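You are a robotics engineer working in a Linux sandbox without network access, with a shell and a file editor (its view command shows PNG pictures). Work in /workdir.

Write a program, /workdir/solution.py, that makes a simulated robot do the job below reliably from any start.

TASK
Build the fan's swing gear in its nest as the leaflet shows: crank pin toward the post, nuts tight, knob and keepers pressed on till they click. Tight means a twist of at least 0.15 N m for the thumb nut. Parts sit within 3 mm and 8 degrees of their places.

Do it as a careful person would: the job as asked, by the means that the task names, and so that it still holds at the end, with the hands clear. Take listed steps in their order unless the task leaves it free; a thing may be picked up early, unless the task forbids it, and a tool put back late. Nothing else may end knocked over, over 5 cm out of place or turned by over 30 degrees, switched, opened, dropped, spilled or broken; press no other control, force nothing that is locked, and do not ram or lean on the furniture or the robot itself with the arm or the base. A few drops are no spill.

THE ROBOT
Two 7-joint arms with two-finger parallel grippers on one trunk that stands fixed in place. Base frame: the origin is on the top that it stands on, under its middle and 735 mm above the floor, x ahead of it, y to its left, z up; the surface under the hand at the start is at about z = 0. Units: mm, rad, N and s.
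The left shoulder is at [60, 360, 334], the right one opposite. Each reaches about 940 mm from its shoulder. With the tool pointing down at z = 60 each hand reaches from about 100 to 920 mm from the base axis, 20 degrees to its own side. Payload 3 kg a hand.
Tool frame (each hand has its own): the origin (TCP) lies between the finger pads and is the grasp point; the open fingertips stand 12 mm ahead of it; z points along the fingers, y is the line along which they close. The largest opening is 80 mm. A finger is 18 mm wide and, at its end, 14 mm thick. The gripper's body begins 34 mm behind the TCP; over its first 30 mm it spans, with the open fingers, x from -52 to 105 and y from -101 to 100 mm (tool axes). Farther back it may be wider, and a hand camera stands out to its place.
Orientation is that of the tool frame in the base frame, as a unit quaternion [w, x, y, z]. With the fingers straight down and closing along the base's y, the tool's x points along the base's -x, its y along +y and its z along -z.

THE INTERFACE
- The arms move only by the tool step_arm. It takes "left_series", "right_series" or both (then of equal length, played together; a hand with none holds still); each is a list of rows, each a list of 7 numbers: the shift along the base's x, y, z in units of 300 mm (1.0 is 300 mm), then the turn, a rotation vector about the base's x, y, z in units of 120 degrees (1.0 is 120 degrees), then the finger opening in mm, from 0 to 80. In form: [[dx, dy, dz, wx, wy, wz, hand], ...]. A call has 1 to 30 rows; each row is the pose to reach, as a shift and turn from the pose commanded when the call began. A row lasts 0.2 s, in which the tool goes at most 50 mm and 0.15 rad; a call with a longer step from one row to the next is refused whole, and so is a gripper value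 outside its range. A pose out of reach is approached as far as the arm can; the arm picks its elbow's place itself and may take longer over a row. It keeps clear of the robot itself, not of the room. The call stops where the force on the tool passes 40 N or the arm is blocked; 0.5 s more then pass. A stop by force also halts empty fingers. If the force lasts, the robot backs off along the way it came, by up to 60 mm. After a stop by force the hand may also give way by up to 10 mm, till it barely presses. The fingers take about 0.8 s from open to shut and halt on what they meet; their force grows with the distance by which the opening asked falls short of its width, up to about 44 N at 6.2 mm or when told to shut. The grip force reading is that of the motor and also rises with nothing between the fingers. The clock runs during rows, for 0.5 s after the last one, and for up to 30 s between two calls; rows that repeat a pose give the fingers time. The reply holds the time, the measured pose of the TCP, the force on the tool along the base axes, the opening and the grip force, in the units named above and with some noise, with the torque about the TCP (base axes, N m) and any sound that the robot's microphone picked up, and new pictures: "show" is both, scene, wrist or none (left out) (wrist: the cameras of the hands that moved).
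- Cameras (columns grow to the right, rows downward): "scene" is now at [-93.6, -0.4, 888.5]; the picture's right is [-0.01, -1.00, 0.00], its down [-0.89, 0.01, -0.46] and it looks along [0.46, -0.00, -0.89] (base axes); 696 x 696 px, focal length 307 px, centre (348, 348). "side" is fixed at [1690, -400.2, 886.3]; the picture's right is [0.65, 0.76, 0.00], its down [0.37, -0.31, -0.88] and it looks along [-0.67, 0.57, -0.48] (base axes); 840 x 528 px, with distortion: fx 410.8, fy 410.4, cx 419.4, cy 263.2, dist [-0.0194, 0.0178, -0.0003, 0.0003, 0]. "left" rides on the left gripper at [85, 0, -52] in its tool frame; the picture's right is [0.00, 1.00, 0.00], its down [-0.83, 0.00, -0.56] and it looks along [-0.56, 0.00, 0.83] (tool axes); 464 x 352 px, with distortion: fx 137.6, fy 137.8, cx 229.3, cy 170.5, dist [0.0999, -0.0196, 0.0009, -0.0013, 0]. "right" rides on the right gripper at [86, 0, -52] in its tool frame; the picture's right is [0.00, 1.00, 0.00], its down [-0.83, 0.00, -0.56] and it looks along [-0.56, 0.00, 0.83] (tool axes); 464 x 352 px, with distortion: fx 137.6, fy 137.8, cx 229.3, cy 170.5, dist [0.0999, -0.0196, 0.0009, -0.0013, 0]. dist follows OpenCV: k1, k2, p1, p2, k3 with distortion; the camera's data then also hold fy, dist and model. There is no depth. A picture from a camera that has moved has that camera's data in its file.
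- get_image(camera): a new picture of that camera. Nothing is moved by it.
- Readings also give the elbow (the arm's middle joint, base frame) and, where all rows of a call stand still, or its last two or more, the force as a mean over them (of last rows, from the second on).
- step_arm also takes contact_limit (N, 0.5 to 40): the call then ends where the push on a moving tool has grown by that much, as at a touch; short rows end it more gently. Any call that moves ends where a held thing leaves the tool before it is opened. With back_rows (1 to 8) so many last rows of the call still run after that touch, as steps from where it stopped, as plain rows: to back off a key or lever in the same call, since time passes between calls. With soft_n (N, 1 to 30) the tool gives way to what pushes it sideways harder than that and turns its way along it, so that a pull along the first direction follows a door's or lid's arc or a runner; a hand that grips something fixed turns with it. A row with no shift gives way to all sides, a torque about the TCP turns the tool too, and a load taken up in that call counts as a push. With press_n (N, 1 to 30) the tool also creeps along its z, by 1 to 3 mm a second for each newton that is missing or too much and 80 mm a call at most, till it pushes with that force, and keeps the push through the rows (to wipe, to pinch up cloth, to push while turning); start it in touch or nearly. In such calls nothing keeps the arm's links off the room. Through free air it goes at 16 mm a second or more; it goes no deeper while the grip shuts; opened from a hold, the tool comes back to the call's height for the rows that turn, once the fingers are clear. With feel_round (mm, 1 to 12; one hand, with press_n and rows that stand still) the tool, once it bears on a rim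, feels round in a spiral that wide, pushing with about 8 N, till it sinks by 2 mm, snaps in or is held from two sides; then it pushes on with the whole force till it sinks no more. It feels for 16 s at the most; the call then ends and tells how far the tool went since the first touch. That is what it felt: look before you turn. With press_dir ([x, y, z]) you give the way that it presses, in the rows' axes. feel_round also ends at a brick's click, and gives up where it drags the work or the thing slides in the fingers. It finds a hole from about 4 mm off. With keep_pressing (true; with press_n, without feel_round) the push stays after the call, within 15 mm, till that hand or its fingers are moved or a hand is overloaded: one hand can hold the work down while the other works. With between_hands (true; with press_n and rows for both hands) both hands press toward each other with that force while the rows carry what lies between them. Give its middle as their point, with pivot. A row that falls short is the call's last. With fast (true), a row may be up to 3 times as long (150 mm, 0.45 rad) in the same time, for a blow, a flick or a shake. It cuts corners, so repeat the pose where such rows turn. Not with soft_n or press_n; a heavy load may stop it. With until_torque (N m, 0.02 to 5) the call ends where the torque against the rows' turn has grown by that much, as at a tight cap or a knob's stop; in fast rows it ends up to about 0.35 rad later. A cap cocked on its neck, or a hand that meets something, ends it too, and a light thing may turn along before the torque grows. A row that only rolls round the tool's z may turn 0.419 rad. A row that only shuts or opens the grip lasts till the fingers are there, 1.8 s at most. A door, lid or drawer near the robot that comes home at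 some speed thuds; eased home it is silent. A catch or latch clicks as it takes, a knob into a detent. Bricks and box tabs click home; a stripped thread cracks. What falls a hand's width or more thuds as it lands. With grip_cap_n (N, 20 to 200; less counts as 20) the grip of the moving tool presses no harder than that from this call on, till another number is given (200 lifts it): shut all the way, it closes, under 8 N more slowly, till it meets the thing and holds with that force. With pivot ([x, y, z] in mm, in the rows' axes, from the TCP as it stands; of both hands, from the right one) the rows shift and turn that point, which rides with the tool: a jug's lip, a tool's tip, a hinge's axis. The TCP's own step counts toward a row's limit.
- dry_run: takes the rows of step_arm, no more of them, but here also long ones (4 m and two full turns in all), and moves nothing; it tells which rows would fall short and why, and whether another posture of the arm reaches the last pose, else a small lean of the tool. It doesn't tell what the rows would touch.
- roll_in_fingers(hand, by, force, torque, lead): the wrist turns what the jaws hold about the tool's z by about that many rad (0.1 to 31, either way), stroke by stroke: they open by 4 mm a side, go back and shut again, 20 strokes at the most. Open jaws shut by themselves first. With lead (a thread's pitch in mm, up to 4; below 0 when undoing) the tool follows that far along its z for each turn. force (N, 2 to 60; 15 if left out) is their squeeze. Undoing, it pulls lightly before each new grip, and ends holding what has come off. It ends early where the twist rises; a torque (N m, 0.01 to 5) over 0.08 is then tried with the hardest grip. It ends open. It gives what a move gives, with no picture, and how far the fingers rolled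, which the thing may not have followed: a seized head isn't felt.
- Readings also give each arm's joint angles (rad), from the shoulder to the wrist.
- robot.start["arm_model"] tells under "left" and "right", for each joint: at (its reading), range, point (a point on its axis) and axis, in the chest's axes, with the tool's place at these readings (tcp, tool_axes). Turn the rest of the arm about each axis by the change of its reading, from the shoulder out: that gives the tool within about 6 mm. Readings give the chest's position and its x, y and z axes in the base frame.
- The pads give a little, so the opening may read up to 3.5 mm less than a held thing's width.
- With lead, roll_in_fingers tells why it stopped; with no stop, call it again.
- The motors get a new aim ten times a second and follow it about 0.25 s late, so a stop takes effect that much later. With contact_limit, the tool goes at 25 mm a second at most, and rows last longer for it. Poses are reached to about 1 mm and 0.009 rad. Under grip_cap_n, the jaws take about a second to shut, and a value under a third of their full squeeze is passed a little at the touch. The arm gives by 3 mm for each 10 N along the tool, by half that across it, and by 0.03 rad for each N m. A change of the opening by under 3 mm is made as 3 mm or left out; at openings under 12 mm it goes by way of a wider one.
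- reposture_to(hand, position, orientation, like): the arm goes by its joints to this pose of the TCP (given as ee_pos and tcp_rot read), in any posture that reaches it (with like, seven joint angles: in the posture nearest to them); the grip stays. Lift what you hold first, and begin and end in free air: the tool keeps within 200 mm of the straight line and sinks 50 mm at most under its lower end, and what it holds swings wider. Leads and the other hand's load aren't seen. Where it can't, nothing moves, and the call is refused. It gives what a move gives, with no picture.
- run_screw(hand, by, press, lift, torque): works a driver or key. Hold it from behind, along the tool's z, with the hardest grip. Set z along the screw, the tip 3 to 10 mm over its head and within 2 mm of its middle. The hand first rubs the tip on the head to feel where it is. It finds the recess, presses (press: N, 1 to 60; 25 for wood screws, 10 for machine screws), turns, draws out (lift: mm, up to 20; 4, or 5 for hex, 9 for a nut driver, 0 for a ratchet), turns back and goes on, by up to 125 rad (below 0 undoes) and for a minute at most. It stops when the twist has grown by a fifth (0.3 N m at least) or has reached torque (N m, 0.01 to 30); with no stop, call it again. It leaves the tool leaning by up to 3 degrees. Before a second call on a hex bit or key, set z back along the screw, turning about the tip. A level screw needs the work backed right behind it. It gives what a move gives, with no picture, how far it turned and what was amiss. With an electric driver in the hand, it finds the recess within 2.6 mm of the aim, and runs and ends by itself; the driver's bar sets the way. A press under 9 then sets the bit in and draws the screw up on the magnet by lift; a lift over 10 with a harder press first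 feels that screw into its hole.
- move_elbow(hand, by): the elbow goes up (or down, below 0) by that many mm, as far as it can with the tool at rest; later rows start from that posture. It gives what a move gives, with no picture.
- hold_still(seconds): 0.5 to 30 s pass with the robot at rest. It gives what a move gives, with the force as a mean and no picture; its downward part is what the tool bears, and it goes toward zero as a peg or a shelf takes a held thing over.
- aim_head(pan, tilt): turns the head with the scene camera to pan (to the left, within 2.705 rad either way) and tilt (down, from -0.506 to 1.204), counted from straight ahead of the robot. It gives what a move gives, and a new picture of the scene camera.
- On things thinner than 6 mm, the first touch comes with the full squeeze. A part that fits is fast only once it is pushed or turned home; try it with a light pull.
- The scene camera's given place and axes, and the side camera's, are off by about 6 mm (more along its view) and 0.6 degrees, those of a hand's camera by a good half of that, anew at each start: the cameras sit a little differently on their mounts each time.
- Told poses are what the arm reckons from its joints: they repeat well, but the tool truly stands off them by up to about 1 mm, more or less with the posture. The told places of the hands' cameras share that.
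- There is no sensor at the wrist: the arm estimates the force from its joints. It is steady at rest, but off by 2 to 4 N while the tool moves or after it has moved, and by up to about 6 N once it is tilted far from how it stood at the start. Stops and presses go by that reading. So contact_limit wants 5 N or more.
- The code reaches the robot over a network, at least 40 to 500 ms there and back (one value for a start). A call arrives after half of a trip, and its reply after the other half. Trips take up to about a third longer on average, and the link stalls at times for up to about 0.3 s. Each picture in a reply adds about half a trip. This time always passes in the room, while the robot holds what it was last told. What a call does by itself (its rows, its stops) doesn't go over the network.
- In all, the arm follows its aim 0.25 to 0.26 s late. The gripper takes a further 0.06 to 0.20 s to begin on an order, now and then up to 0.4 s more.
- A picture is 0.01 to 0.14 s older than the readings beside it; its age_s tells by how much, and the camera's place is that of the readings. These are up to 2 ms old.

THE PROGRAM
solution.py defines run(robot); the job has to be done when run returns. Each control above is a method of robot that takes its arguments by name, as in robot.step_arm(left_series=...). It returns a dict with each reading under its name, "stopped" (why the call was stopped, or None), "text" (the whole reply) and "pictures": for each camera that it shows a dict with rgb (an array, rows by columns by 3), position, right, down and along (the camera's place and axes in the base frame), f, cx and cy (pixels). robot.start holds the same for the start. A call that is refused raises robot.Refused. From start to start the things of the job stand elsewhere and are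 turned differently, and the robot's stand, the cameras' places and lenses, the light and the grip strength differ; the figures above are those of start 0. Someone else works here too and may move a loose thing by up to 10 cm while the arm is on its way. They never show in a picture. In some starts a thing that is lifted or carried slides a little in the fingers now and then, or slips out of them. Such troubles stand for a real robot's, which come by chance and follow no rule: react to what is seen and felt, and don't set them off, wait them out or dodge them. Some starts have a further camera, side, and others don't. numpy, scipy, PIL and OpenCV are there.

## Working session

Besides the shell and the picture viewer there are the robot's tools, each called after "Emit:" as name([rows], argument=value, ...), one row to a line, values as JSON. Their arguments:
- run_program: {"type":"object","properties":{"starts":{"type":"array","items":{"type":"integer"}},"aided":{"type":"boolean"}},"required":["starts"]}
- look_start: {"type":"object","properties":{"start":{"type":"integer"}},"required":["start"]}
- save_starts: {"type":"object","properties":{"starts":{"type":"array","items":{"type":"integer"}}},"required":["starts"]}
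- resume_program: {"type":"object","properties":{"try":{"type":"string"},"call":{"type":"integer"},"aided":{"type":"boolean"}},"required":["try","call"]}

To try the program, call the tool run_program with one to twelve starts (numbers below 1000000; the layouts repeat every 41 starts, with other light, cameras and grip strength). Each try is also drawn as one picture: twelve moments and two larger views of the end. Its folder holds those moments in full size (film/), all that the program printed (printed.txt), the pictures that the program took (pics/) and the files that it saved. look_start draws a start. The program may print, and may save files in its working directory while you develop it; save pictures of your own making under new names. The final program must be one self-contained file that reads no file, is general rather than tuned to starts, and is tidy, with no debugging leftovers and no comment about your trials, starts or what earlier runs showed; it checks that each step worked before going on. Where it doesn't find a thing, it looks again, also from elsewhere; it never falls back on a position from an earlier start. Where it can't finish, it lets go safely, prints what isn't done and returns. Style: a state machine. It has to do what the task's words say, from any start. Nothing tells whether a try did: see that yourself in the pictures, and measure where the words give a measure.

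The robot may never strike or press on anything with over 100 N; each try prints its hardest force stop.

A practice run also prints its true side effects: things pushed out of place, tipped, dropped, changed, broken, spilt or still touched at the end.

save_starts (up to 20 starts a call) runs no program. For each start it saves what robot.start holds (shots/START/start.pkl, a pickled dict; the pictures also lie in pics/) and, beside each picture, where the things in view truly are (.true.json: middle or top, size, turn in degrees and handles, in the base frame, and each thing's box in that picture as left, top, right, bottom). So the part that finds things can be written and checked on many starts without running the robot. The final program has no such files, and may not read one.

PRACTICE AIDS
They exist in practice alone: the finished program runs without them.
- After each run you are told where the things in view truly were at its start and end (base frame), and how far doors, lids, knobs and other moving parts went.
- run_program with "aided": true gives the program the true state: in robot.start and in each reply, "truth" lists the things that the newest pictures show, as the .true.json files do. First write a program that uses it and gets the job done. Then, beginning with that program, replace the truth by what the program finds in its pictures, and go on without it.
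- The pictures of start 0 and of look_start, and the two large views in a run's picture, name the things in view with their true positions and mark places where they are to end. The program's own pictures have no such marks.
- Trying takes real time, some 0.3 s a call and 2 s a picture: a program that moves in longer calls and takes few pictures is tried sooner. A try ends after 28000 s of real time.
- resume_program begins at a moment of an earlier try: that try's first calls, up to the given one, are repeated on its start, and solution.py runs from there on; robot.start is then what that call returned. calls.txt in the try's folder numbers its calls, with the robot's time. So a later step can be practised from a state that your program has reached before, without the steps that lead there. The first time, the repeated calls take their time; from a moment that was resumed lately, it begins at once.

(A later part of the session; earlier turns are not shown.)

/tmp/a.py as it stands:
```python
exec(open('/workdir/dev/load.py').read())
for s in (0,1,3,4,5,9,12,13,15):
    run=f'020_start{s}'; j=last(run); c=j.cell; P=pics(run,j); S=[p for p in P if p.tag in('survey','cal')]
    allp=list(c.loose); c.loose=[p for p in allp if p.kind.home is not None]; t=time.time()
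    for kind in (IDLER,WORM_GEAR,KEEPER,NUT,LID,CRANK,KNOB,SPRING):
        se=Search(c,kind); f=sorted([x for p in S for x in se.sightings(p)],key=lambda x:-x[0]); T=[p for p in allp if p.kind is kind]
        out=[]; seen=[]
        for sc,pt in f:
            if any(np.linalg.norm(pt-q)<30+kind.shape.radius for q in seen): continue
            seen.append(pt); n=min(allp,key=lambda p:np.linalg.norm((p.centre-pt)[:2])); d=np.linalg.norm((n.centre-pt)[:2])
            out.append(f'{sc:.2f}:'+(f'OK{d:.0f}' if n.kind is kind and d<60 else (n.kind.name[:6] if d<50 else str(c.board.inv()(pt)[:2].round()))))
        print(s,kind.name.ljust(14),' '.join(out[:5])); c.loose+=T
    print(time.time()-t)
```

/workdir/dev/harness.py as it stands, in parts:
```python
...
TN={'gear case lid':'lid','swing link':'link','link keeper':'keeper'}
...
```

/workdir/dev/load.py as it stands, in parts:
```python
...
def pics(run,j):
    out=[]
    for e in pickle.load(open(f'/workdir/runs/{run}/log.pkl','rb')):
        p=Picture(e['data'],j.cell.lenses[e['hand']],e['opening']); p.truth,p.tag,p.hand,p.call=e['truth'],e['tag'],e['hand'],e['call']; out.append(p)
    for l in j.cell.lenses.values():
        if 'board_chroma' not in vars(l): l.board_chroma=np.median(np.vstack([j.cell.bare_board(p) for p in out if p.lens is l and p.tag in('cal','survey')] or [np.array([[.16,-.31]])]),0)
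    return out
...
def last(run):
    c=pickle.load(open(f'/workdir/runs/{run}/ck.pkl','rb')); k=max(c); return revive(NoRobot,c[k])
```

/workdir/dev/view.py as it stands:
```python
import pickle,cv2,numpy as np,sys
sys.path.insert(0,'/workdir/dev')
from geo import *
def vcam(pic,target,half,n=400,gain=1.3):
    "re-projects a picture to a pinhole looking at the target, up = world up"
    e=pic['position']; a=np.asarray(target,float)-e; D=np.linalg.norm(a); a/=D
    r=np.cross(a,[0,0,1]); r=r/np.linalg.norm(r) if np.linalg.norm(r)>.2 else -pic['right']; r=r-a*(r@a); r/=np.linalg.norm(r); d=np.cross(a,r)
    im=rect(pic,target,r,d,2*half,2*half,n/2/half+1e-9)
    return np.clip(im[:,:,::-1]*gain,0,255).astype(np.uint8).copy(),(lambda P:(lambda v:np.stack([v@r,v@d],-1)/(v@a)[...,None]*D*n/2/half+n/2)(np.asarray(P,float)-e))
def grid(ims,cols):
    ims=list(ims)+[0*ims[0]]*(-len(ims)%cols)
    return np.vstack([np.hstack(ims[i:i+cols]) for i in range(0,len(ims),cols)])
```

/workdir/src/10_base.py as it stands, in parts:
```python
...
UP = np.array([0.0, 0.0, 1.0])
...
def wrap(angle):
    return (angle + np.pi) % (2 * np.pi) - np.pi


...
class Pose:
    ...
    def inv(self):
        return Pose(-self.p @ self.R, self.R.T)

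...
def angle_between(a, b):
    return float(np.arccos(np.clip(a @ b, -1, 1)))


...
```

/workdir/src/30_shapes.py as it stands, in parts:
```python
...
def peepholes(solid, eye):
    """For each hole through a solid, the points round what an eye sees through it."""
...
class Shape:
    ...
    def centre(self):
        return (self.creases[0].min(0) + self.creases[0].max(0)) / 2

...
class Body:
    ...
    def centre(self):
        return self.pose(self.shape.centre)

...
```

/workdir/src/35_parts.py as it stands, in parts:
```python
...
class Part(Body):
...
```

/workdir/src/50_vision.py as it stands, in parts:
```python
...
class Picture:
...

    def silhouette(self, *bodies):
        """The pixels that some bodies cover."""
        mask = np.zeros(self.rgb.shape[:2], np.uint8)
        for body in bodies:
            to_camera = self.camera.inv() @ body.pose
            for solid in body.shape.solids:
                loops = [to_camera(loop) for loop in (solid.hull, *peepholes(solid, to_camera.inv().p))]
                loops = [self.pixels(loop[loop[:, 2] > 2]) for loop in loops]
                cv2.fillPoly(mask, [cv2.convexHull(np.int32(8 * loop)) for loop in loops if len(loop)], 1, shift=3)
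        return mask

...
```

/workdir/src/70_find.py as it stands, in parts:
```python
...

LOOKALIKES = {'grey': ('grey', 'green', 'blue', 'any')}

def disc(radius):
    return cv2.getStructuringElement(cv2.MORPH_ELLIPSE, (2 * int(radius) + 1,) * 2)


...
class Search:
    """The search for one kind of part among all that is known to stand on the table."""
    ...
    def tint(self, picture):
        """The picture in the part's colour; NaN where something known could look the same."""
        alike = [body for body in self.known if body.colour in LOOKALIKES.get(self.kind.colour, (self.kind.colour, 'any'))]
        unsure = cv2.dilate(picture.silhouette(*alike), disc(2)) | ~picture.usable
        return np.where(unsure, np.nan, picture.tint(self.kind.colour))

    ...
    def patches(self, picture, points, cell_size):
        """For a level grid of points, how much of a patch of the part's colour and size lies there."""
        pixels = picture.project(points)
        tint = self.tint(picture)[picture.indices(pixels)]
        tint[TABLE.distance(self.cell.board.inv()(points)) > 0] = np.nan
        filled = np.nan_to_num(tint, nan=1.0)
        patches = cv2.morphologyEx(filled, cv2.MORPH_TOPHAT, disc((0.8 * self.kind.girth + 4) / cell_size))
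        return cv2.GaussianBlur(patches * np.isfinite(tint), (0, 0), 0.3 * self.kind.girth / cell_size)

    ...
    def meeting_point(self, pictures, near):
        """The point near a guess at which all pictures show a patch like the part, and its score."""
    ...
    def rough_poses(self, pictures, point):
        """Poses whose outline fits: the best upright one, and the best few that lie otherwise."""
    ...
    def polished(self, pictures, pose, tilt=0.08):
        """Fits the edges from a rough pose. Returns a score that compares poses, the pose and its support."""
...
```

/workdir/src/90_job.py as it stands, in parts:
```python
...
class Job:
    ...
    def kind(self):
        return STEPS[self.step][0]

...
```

View /tmp/s.png

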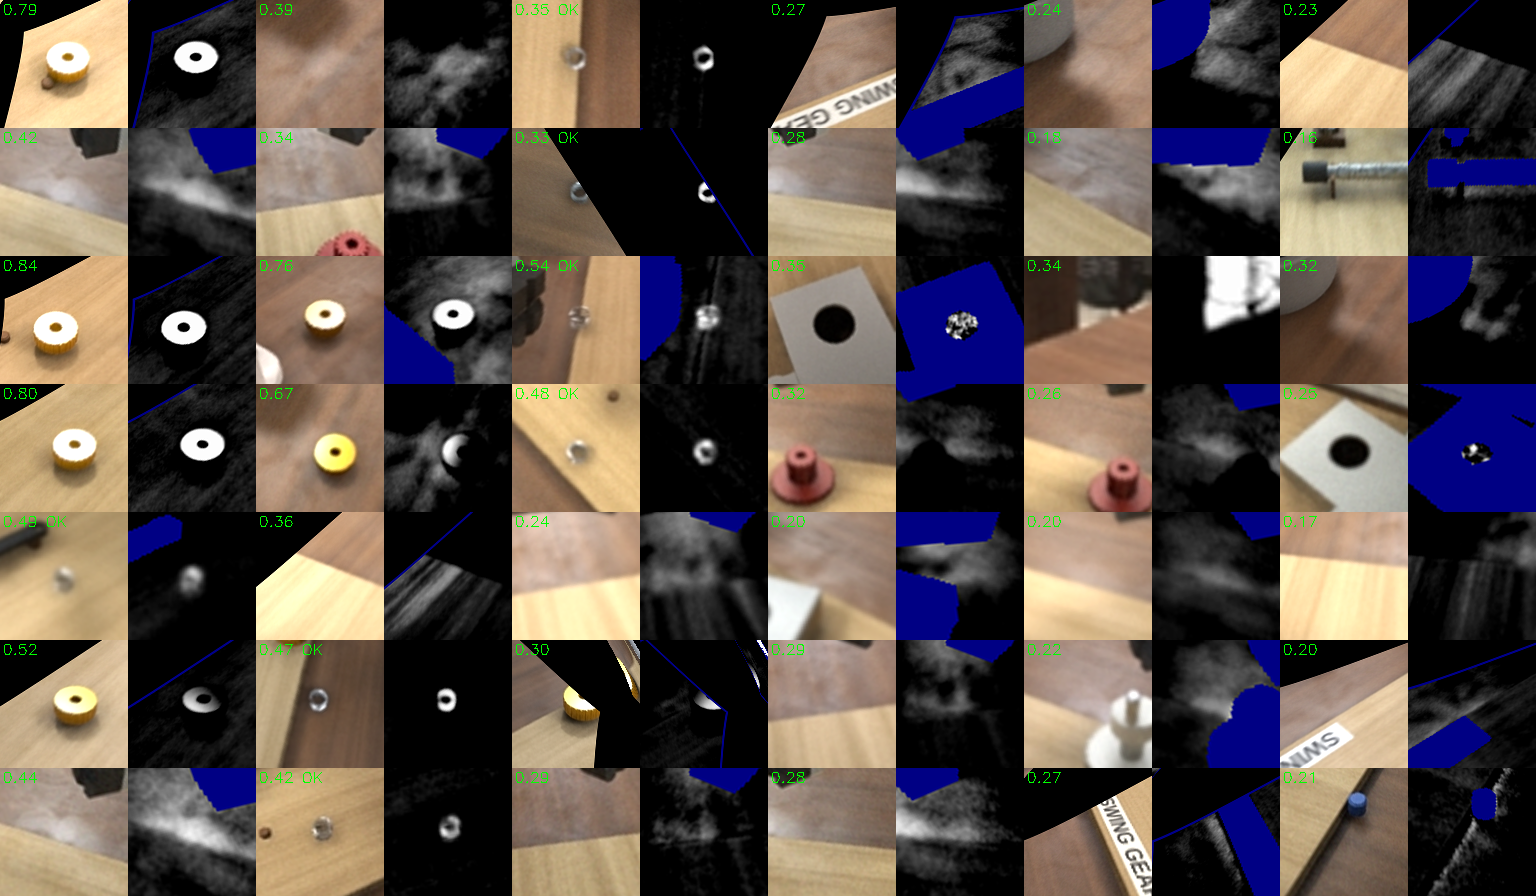

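```bash
cd /workdir && python3 - <<'E'
s=open('src/50_vision.py').read()
s=s.replace("def silhouette(self, *bodies):","def silhouette(self, *bodies, holes=True):")
s=s.replace("(solid.hull, *peepholes(solid, to_camera.inv().p))]","(solid.hull, *(peepholes(solid, to_camera.inv().p) if holes else ()))]")
open('src/50_vision.py','w').write(s)
s=open('src/70_find.py').read()
s=s.replace("LOOKALIKES = {'grey': ('grey', 'green', 'blue', 'any')}","LOOKALIKES = {'grey': ('grey', 'green', 'blue', 'brass', 'any')}")
s=s.replace("cv2.dilate(picture.silhouette(*alike), disc(2)) | ~picture.usable\n","cv2.dilate(picture.silhouette(*alike, holes=False), disc(2)) | ~picture.usable\n        if self.kind.colour != 'grey':\n            unsure |= picture.rgb[..., 1] > 245\n")
s=s.replace('''        return cv2.GaussianBlur(patches * np.isfinite(tint), (0, 0), 0.3 * self.kind.girth / cell_size)''','''        middle, around = (cv2.GaussianBlur(patches * np.isfinite(tint), (0, 0), share * self.kind.girth / cell_size)
                          for share in (0.3, 1.0))
        return middle - around''')
open('src/70_find.py','w').write(s)
E
python3 /tmp/a.py | grep -E "spring|nut|knob"
cat > /tmp/c.py <<'E'
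exec(open('/workdir/dev/load.py').read())
rng=np.random.default_rng(0)
for s in map(int,sys.argv[1:]):
    run=f'020_start{s}'; j=last(run); c=j.cell; P=[p for p in pics(run,j) if p.tag.startswith('inspect')]
    parts=sorted(c.loose,key=lambda p:-p.centre[1]); allp=list(c.loose)
    for i,part in enumerate(parts):
        c.loose=[p for p in allp if p is not part]; se=Search(c,part.kind); pp=P[2*i:2*i+2]; t=time.time()
        tr=min((x for p in pp for x in p.truth if TN.get(x['name'],x['name'])==part.kind.name),key=lambda x:np.linalg.norm(x['centre']-part.centre),default=None)
        sc,pt=se.meeting_point(pp,part.centre+rng.normal(0,6,3)*(1,1,0)); t1=time.time()
        R=se.rough_poses(pp,pt); t2=time.time()
        F=[se.polished(pp,r) for r in R]; t3=time.time()
        print(s,part.kind.name,'tilt',tr and tr['tilt'],'meet %.2f'%sc,pt-part.centre,'times %.1f %.1f %.1f'%(t1-t,t2-t1,t3-t2))
        for k,f in sorted(enumerate(F),key=lambda f:-f[1][0]-2*f[1][1])[:3]:
            print('      ',k,'reg %.2f edge %.3f sup %.2f'%f[:3],Part(part.kind,f[3]).centre-part.centre,'tilt %.0f'%np.degrees(angle_between(f[3].axis,UP)),'dyaw %.0f'%np.degrees(wrap(f[3].yaw-part.pose.yaw)) if part.kind.sides else '')
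E
time python3 /tmp/c.py 9
```

```text
0 thumb nut      0.65:OK2 0.57:OK7
0 pull knob      0.67:OK1 0.26:[-221. -130.] 0.23:[-273.  -64.] 0.20:clutch 0.15:[-174.   13.]
0 clutch spring  0.28:OK4 0.20:[-227. -132.] 0.16:[-176.   11.] 0.15:[-16. 505.] 0.14:[274. 508.]
1 thumb nut      0.67:OK3 0.50:OK9
1 pull knob      0.69:OK1 0.24:[163. 331.] 0.20:[ 39. 423.] 0.17:clutch 0.12:[ 167. -321.]
1 clutch spring  0.28:OK5 0.22:[165. 337.] 0.19:[ 41. 421.] 0.15:[162. 295.]
3 thumb nut      0.63:OK0 0.56:OK6
3 pull knob      0.68:OK4 0.32:clutch 0.26:[-220. -129.] 0.21:[-272.  -65.] 0.16:[274. 506.]
3 clutch spring  0.40:OK1 0.18:[-10. 504.] 0.18:[-90. 406.] 0.17:[-212. -119.] 0.16:[ 54. 406.]
4 thumb nut      0.63:OK4 0.20:OK20 0.16:clutch 0.16:[ 30. 226.] 0.14:idler 
4 pull knob      0.68:OK5 0.30:clutch 0.22:[271. 503.] 0.20:thumb  0.17:[ 13. 424.]
4 clutch spring  0.38:OK4 0.23:[271. 505.] 0.23:[-229. -122.] 0.16:[-167.   56.] 0.15:[ 161. -315.]
5 thumb nut      0.63:OK4 0.48:OK14
5 pull knob      0.58:OK3 0.27:clutch 0.18:idler  0.18:idler  0.17:[-276.  -67.]
5 clutch spring  0.38:OK3 0.19:idler  0.16:[-12. 507.] 0.16:[266. 505.] 0.15:idler 
9 thumb nut      0.65:OK3 0.63:OK2
9 pull knob      0.68:OK8 0.29:clutch 0.21:[-90. 401.] 0.16:[ 171. -319.] 0.14:[ 16. 427.]
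9 clutch spring  0.37:OK8 0.22:[-90. 405.] 0.13:[ 167. -317.] 0.12:[-10. 505.]
12 thumb nut      0.67:OK3 0.64:OK3
12 pull knob      0.67:OK5 0.27:clutch 0.15:[ 39. 422.] 0.13:[ 169. -323.] 0.13:[165. 358.]
12 clutch spring  0.38:OK9 0.17:[ 41. 422.] 0.15:[165. 356.]
13 thumb nut      0.66:OK4 0.63:OK1 0.15:clutch 0.13:[ 35. -49.] 0.12:crank 
13 pull knob      0.63:OK8 0.31:clutch 0.20:[-222. -128.] 0.19:[-272.  -62.] 0.18:[273. 505.]
13 clutch spring  0.38:OK2 0.20:[271. 507.] 0.20:[-226. -130.] 0.19:[-164.   62.] 0.16:[-274.  -64.]
15 thumb nut      0.67:OK1 0.49:OK2 0.31:[-408. -376.] 0.15:clutch 0.14:[ 29. 227.]
15 pull knob      0.68:OK7 0.28:[163. 331.] 0.24:clutch 0.15:[ 37. 421.] 0.15:[-169.   13.]
15 clutch spring  0.33:OK2 0.22:[163. 337.] 0.19:[-169.   13.] 0.18:[ 39. 419.] 0.15:[163. 291.]
9 idler axle tilt 0 meet 0.48 [ 2.4  -0.79 -7.3 ] times 0.0 0.3 0.6
       7 reg 0.63 edge 0.799 sup 0.85 [ 2.18 -0.47  0.16] tilt 175 
       6 reg 0.63 edge 0.797 sup 0.85 [ 2.19 -0.47  0.16] tilt 5 
       4 reg 0.63 edge 0.795 sup 0.85 [ 2.21 -0.5   0.17] tilt 175 
9 crank gear tilt 0 meet 0.49 [  6.94  -1.11 -26.94] times 0.1 0.6 0.8
       0 reg 0.70 edge 0.092 sup 0.47 [ 0.49  0.19 -0.39] tilt 1 
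       8 reg 0.47 edge -0.028 sup 0.21 [ 6.32  2.34 -7.79] tilt 131 
       4 reg 0.53 edge -0.069 sup 0.19 [-3.78  4.72 -8.02] tilt 37 
9 clutch spindle tilt 0 meet 0.41 [ -2.45  -0.48 -26.5 ] times 0.0 0.4 0.7
       0 reg 0.48 edge 0.171 sup 0.46 [0.48 0.05 0.09] tilt 0 
       4 reg 0.40 edge -0.019 sup 0.28 [11.39  0.11  0.96] tilt 34 
       7 reg 0.28 edge 0.029 sup 0.37 [ 1.15  2.37 -3.07] tilt 16 
9 idler gear tilt 0 meet 0.54 [-0.77 -0.33 -5.94] times 0.1 0.4 0.7
       0 reg 0.85 edge 0.193 sup 0.47 [0.76 0.59 0.94] tilt 1 
       2 reg 0.85 edge 0.193 sup 0.47 [0.76 0.59 0.94] tilt 1 
       6 reg 0.51 edge 0.006 sup 0.20 [ 2.62 -1.24 -4.71] tilt 122 
9 worm shaft tilt 0 meet 0.44 [-35.57   1.09  -2.  ] times 0.0 0.4 0.8
       8 reg 0.73 edge 0.282 sup 0.49 [ 0.84  0.07 -0.17] tilt 89 
       2 reg 0.73 edge 0.281 sup 0.49 [ 0.88  0.12 -0.15] tilt 89 
       3 reg 0.60 edge 0.030 sup 0.26 [-2.06 -0.41  0.54] tilt 92 
9 worm gear tilt 0 meet 0.00 [-13.62  -0.19  -2.94] times 0.1 0.3 0.7
       0 reg 0.43 edge 0.327 sup 0.69 [ 0.48 -0.17 -0.11] tilt 1 
       4 reg 0.36 edge 0.048 sup 0.24 [-6.38  0.1   5.75] tilt 79 
       6 reg 0.34 edge 0.041 sup 0.26 [-6.83 -0.66 -0.39] tilt 154 
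9 thumb nut tilt 32 meet 0.58 [-0.48 -2.58 -3.94] times 0.1 0.4 0.6
       4 reg 0.83 edge 0.282 sup 0.71 [ 0.63 -0.11  0.81] tilt 31 
       5 reg 0.85 edge 0.197 sup 0.39 [-1.32  0.02  3.63] tilt 150 
       8 reg 0.78 edge 0.173 sup 0.45 [-1.03 -0.19  1.35] tilt 7 
9 link tilt 0 meet 0.40 [ -0.61 -15.     1.5 ] times 0.0 1.9 1.6
       11 reg 0.74 edge 0.351 sup 0.69 [-0.39 -0.16  0.01] tilt 2 dyaw -180
       12 reg 0.74 edge 0.351 sup 0.65 [-0.36 -0.17  0.02] tilt 178 dyaw 0
       8 reg 0.74 edge 0.351 sup 0.69 [-0.39 -0.16  0.01] tilt 178 dyaw -180
9 clutch spring tilt 0 meet 0.16 [-0.95  3.11  0.06] times 0.0 0.2 0.5
       4 reg 0.43 edge 0.223 sup 0.51 [0.35 0.59 0.36] tilt 6 
       1 reg 0.44 edge 0.216 sup 0.43 [1.08 0.32 0.04] tilt 179 
       5 reg 0.44 edge 0.205 sup 0.45 [ 1.01  0.26 -0.  ] tilt 180 
9 lid tilt 0 meet 0.52 [-5.53 -2.75 -5.94] times 0.2 2.8 3.2
       4 reg 0.73 edge 0.270 sup 0.75 [ 0.18 -0.46  0.38] tilt 2 dyaw -0
       0 reg 0.71 edge 0.273 sup 0.81 [ 0.16 -0.47 -0.  ] tilt 0 dyaw 0
       16 reg 0.71 edge 0.165 sup 0.50 [ 0.27 -0.44  3.  ] tilt 8 dyaw -1
9 keeper tilt 0 meet 0.55 [ 0.42  0.04 -0.94] times 0.0 0.3 0.5
       3 reg 0.82 edge 0.429 sup 0.72 [ 0.04 -0.07  0.16] tilt 7 
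       0 reg 0.82 edge 0.430 sup 0.70 [ 0.12 -0.08  0.26] tilt 6 
       2 reg 0.82 edge 0.382 sup 0.51 [-0.02 -0.03 -0.05] tilt 172 
9 keeper tilt 0 meet 0.57 [ 1.95 -0.01 -0.94] times 0.0 0.3 0.5
       0 reg 0.84 edge 0.412 sup 0.64 [ 1.46 -0.05  0.27] tilt 6 
       3 reg 0.83 edge 0.411 sup 0.66 [ 1.43 -0.02  0.32] tilt 6 
       1 reg 0.84 edge 0.360 sup 0.43 [ 1.43 -0.06  0.28] tilt 174 
9 pull knob tilt 0 meet 0.56 [-2.47 -0.78 -3.94] times 0.1 0.3 0.6
       6 reg 0.80 edge 0.374 sup 0.68 [1.68 0.9  1.13] tilt 9 
       2 reg 0.80 edge 0.372 sup 0.73 [1.81 0.87 1.13] tilt 10 
       7 reg 0.80 edge 0.328 sup 0.56 [1.68 0.9  1.14] tilt 171 
9 thumb nut tilt 90 meet 0.46 [ 0.13 -1.66 -6.94] times 0.1 0.3 0.6
       4 reg 0.75 edge 0.192 sup 0.60 [1.25 1.16 1.41] tilt 93 
       8 reg 0.73 edge 0.160 sup 0.49 [ 1.28 -0.15  0.94] tilt 86 
       5 reg 0.67 edge 0.063 sup 0.36 [ 0.95 -2.36  0.4 ] tilt 84 
real	0m22.978s
user	0m22.063s
sys	0m0.887s
```

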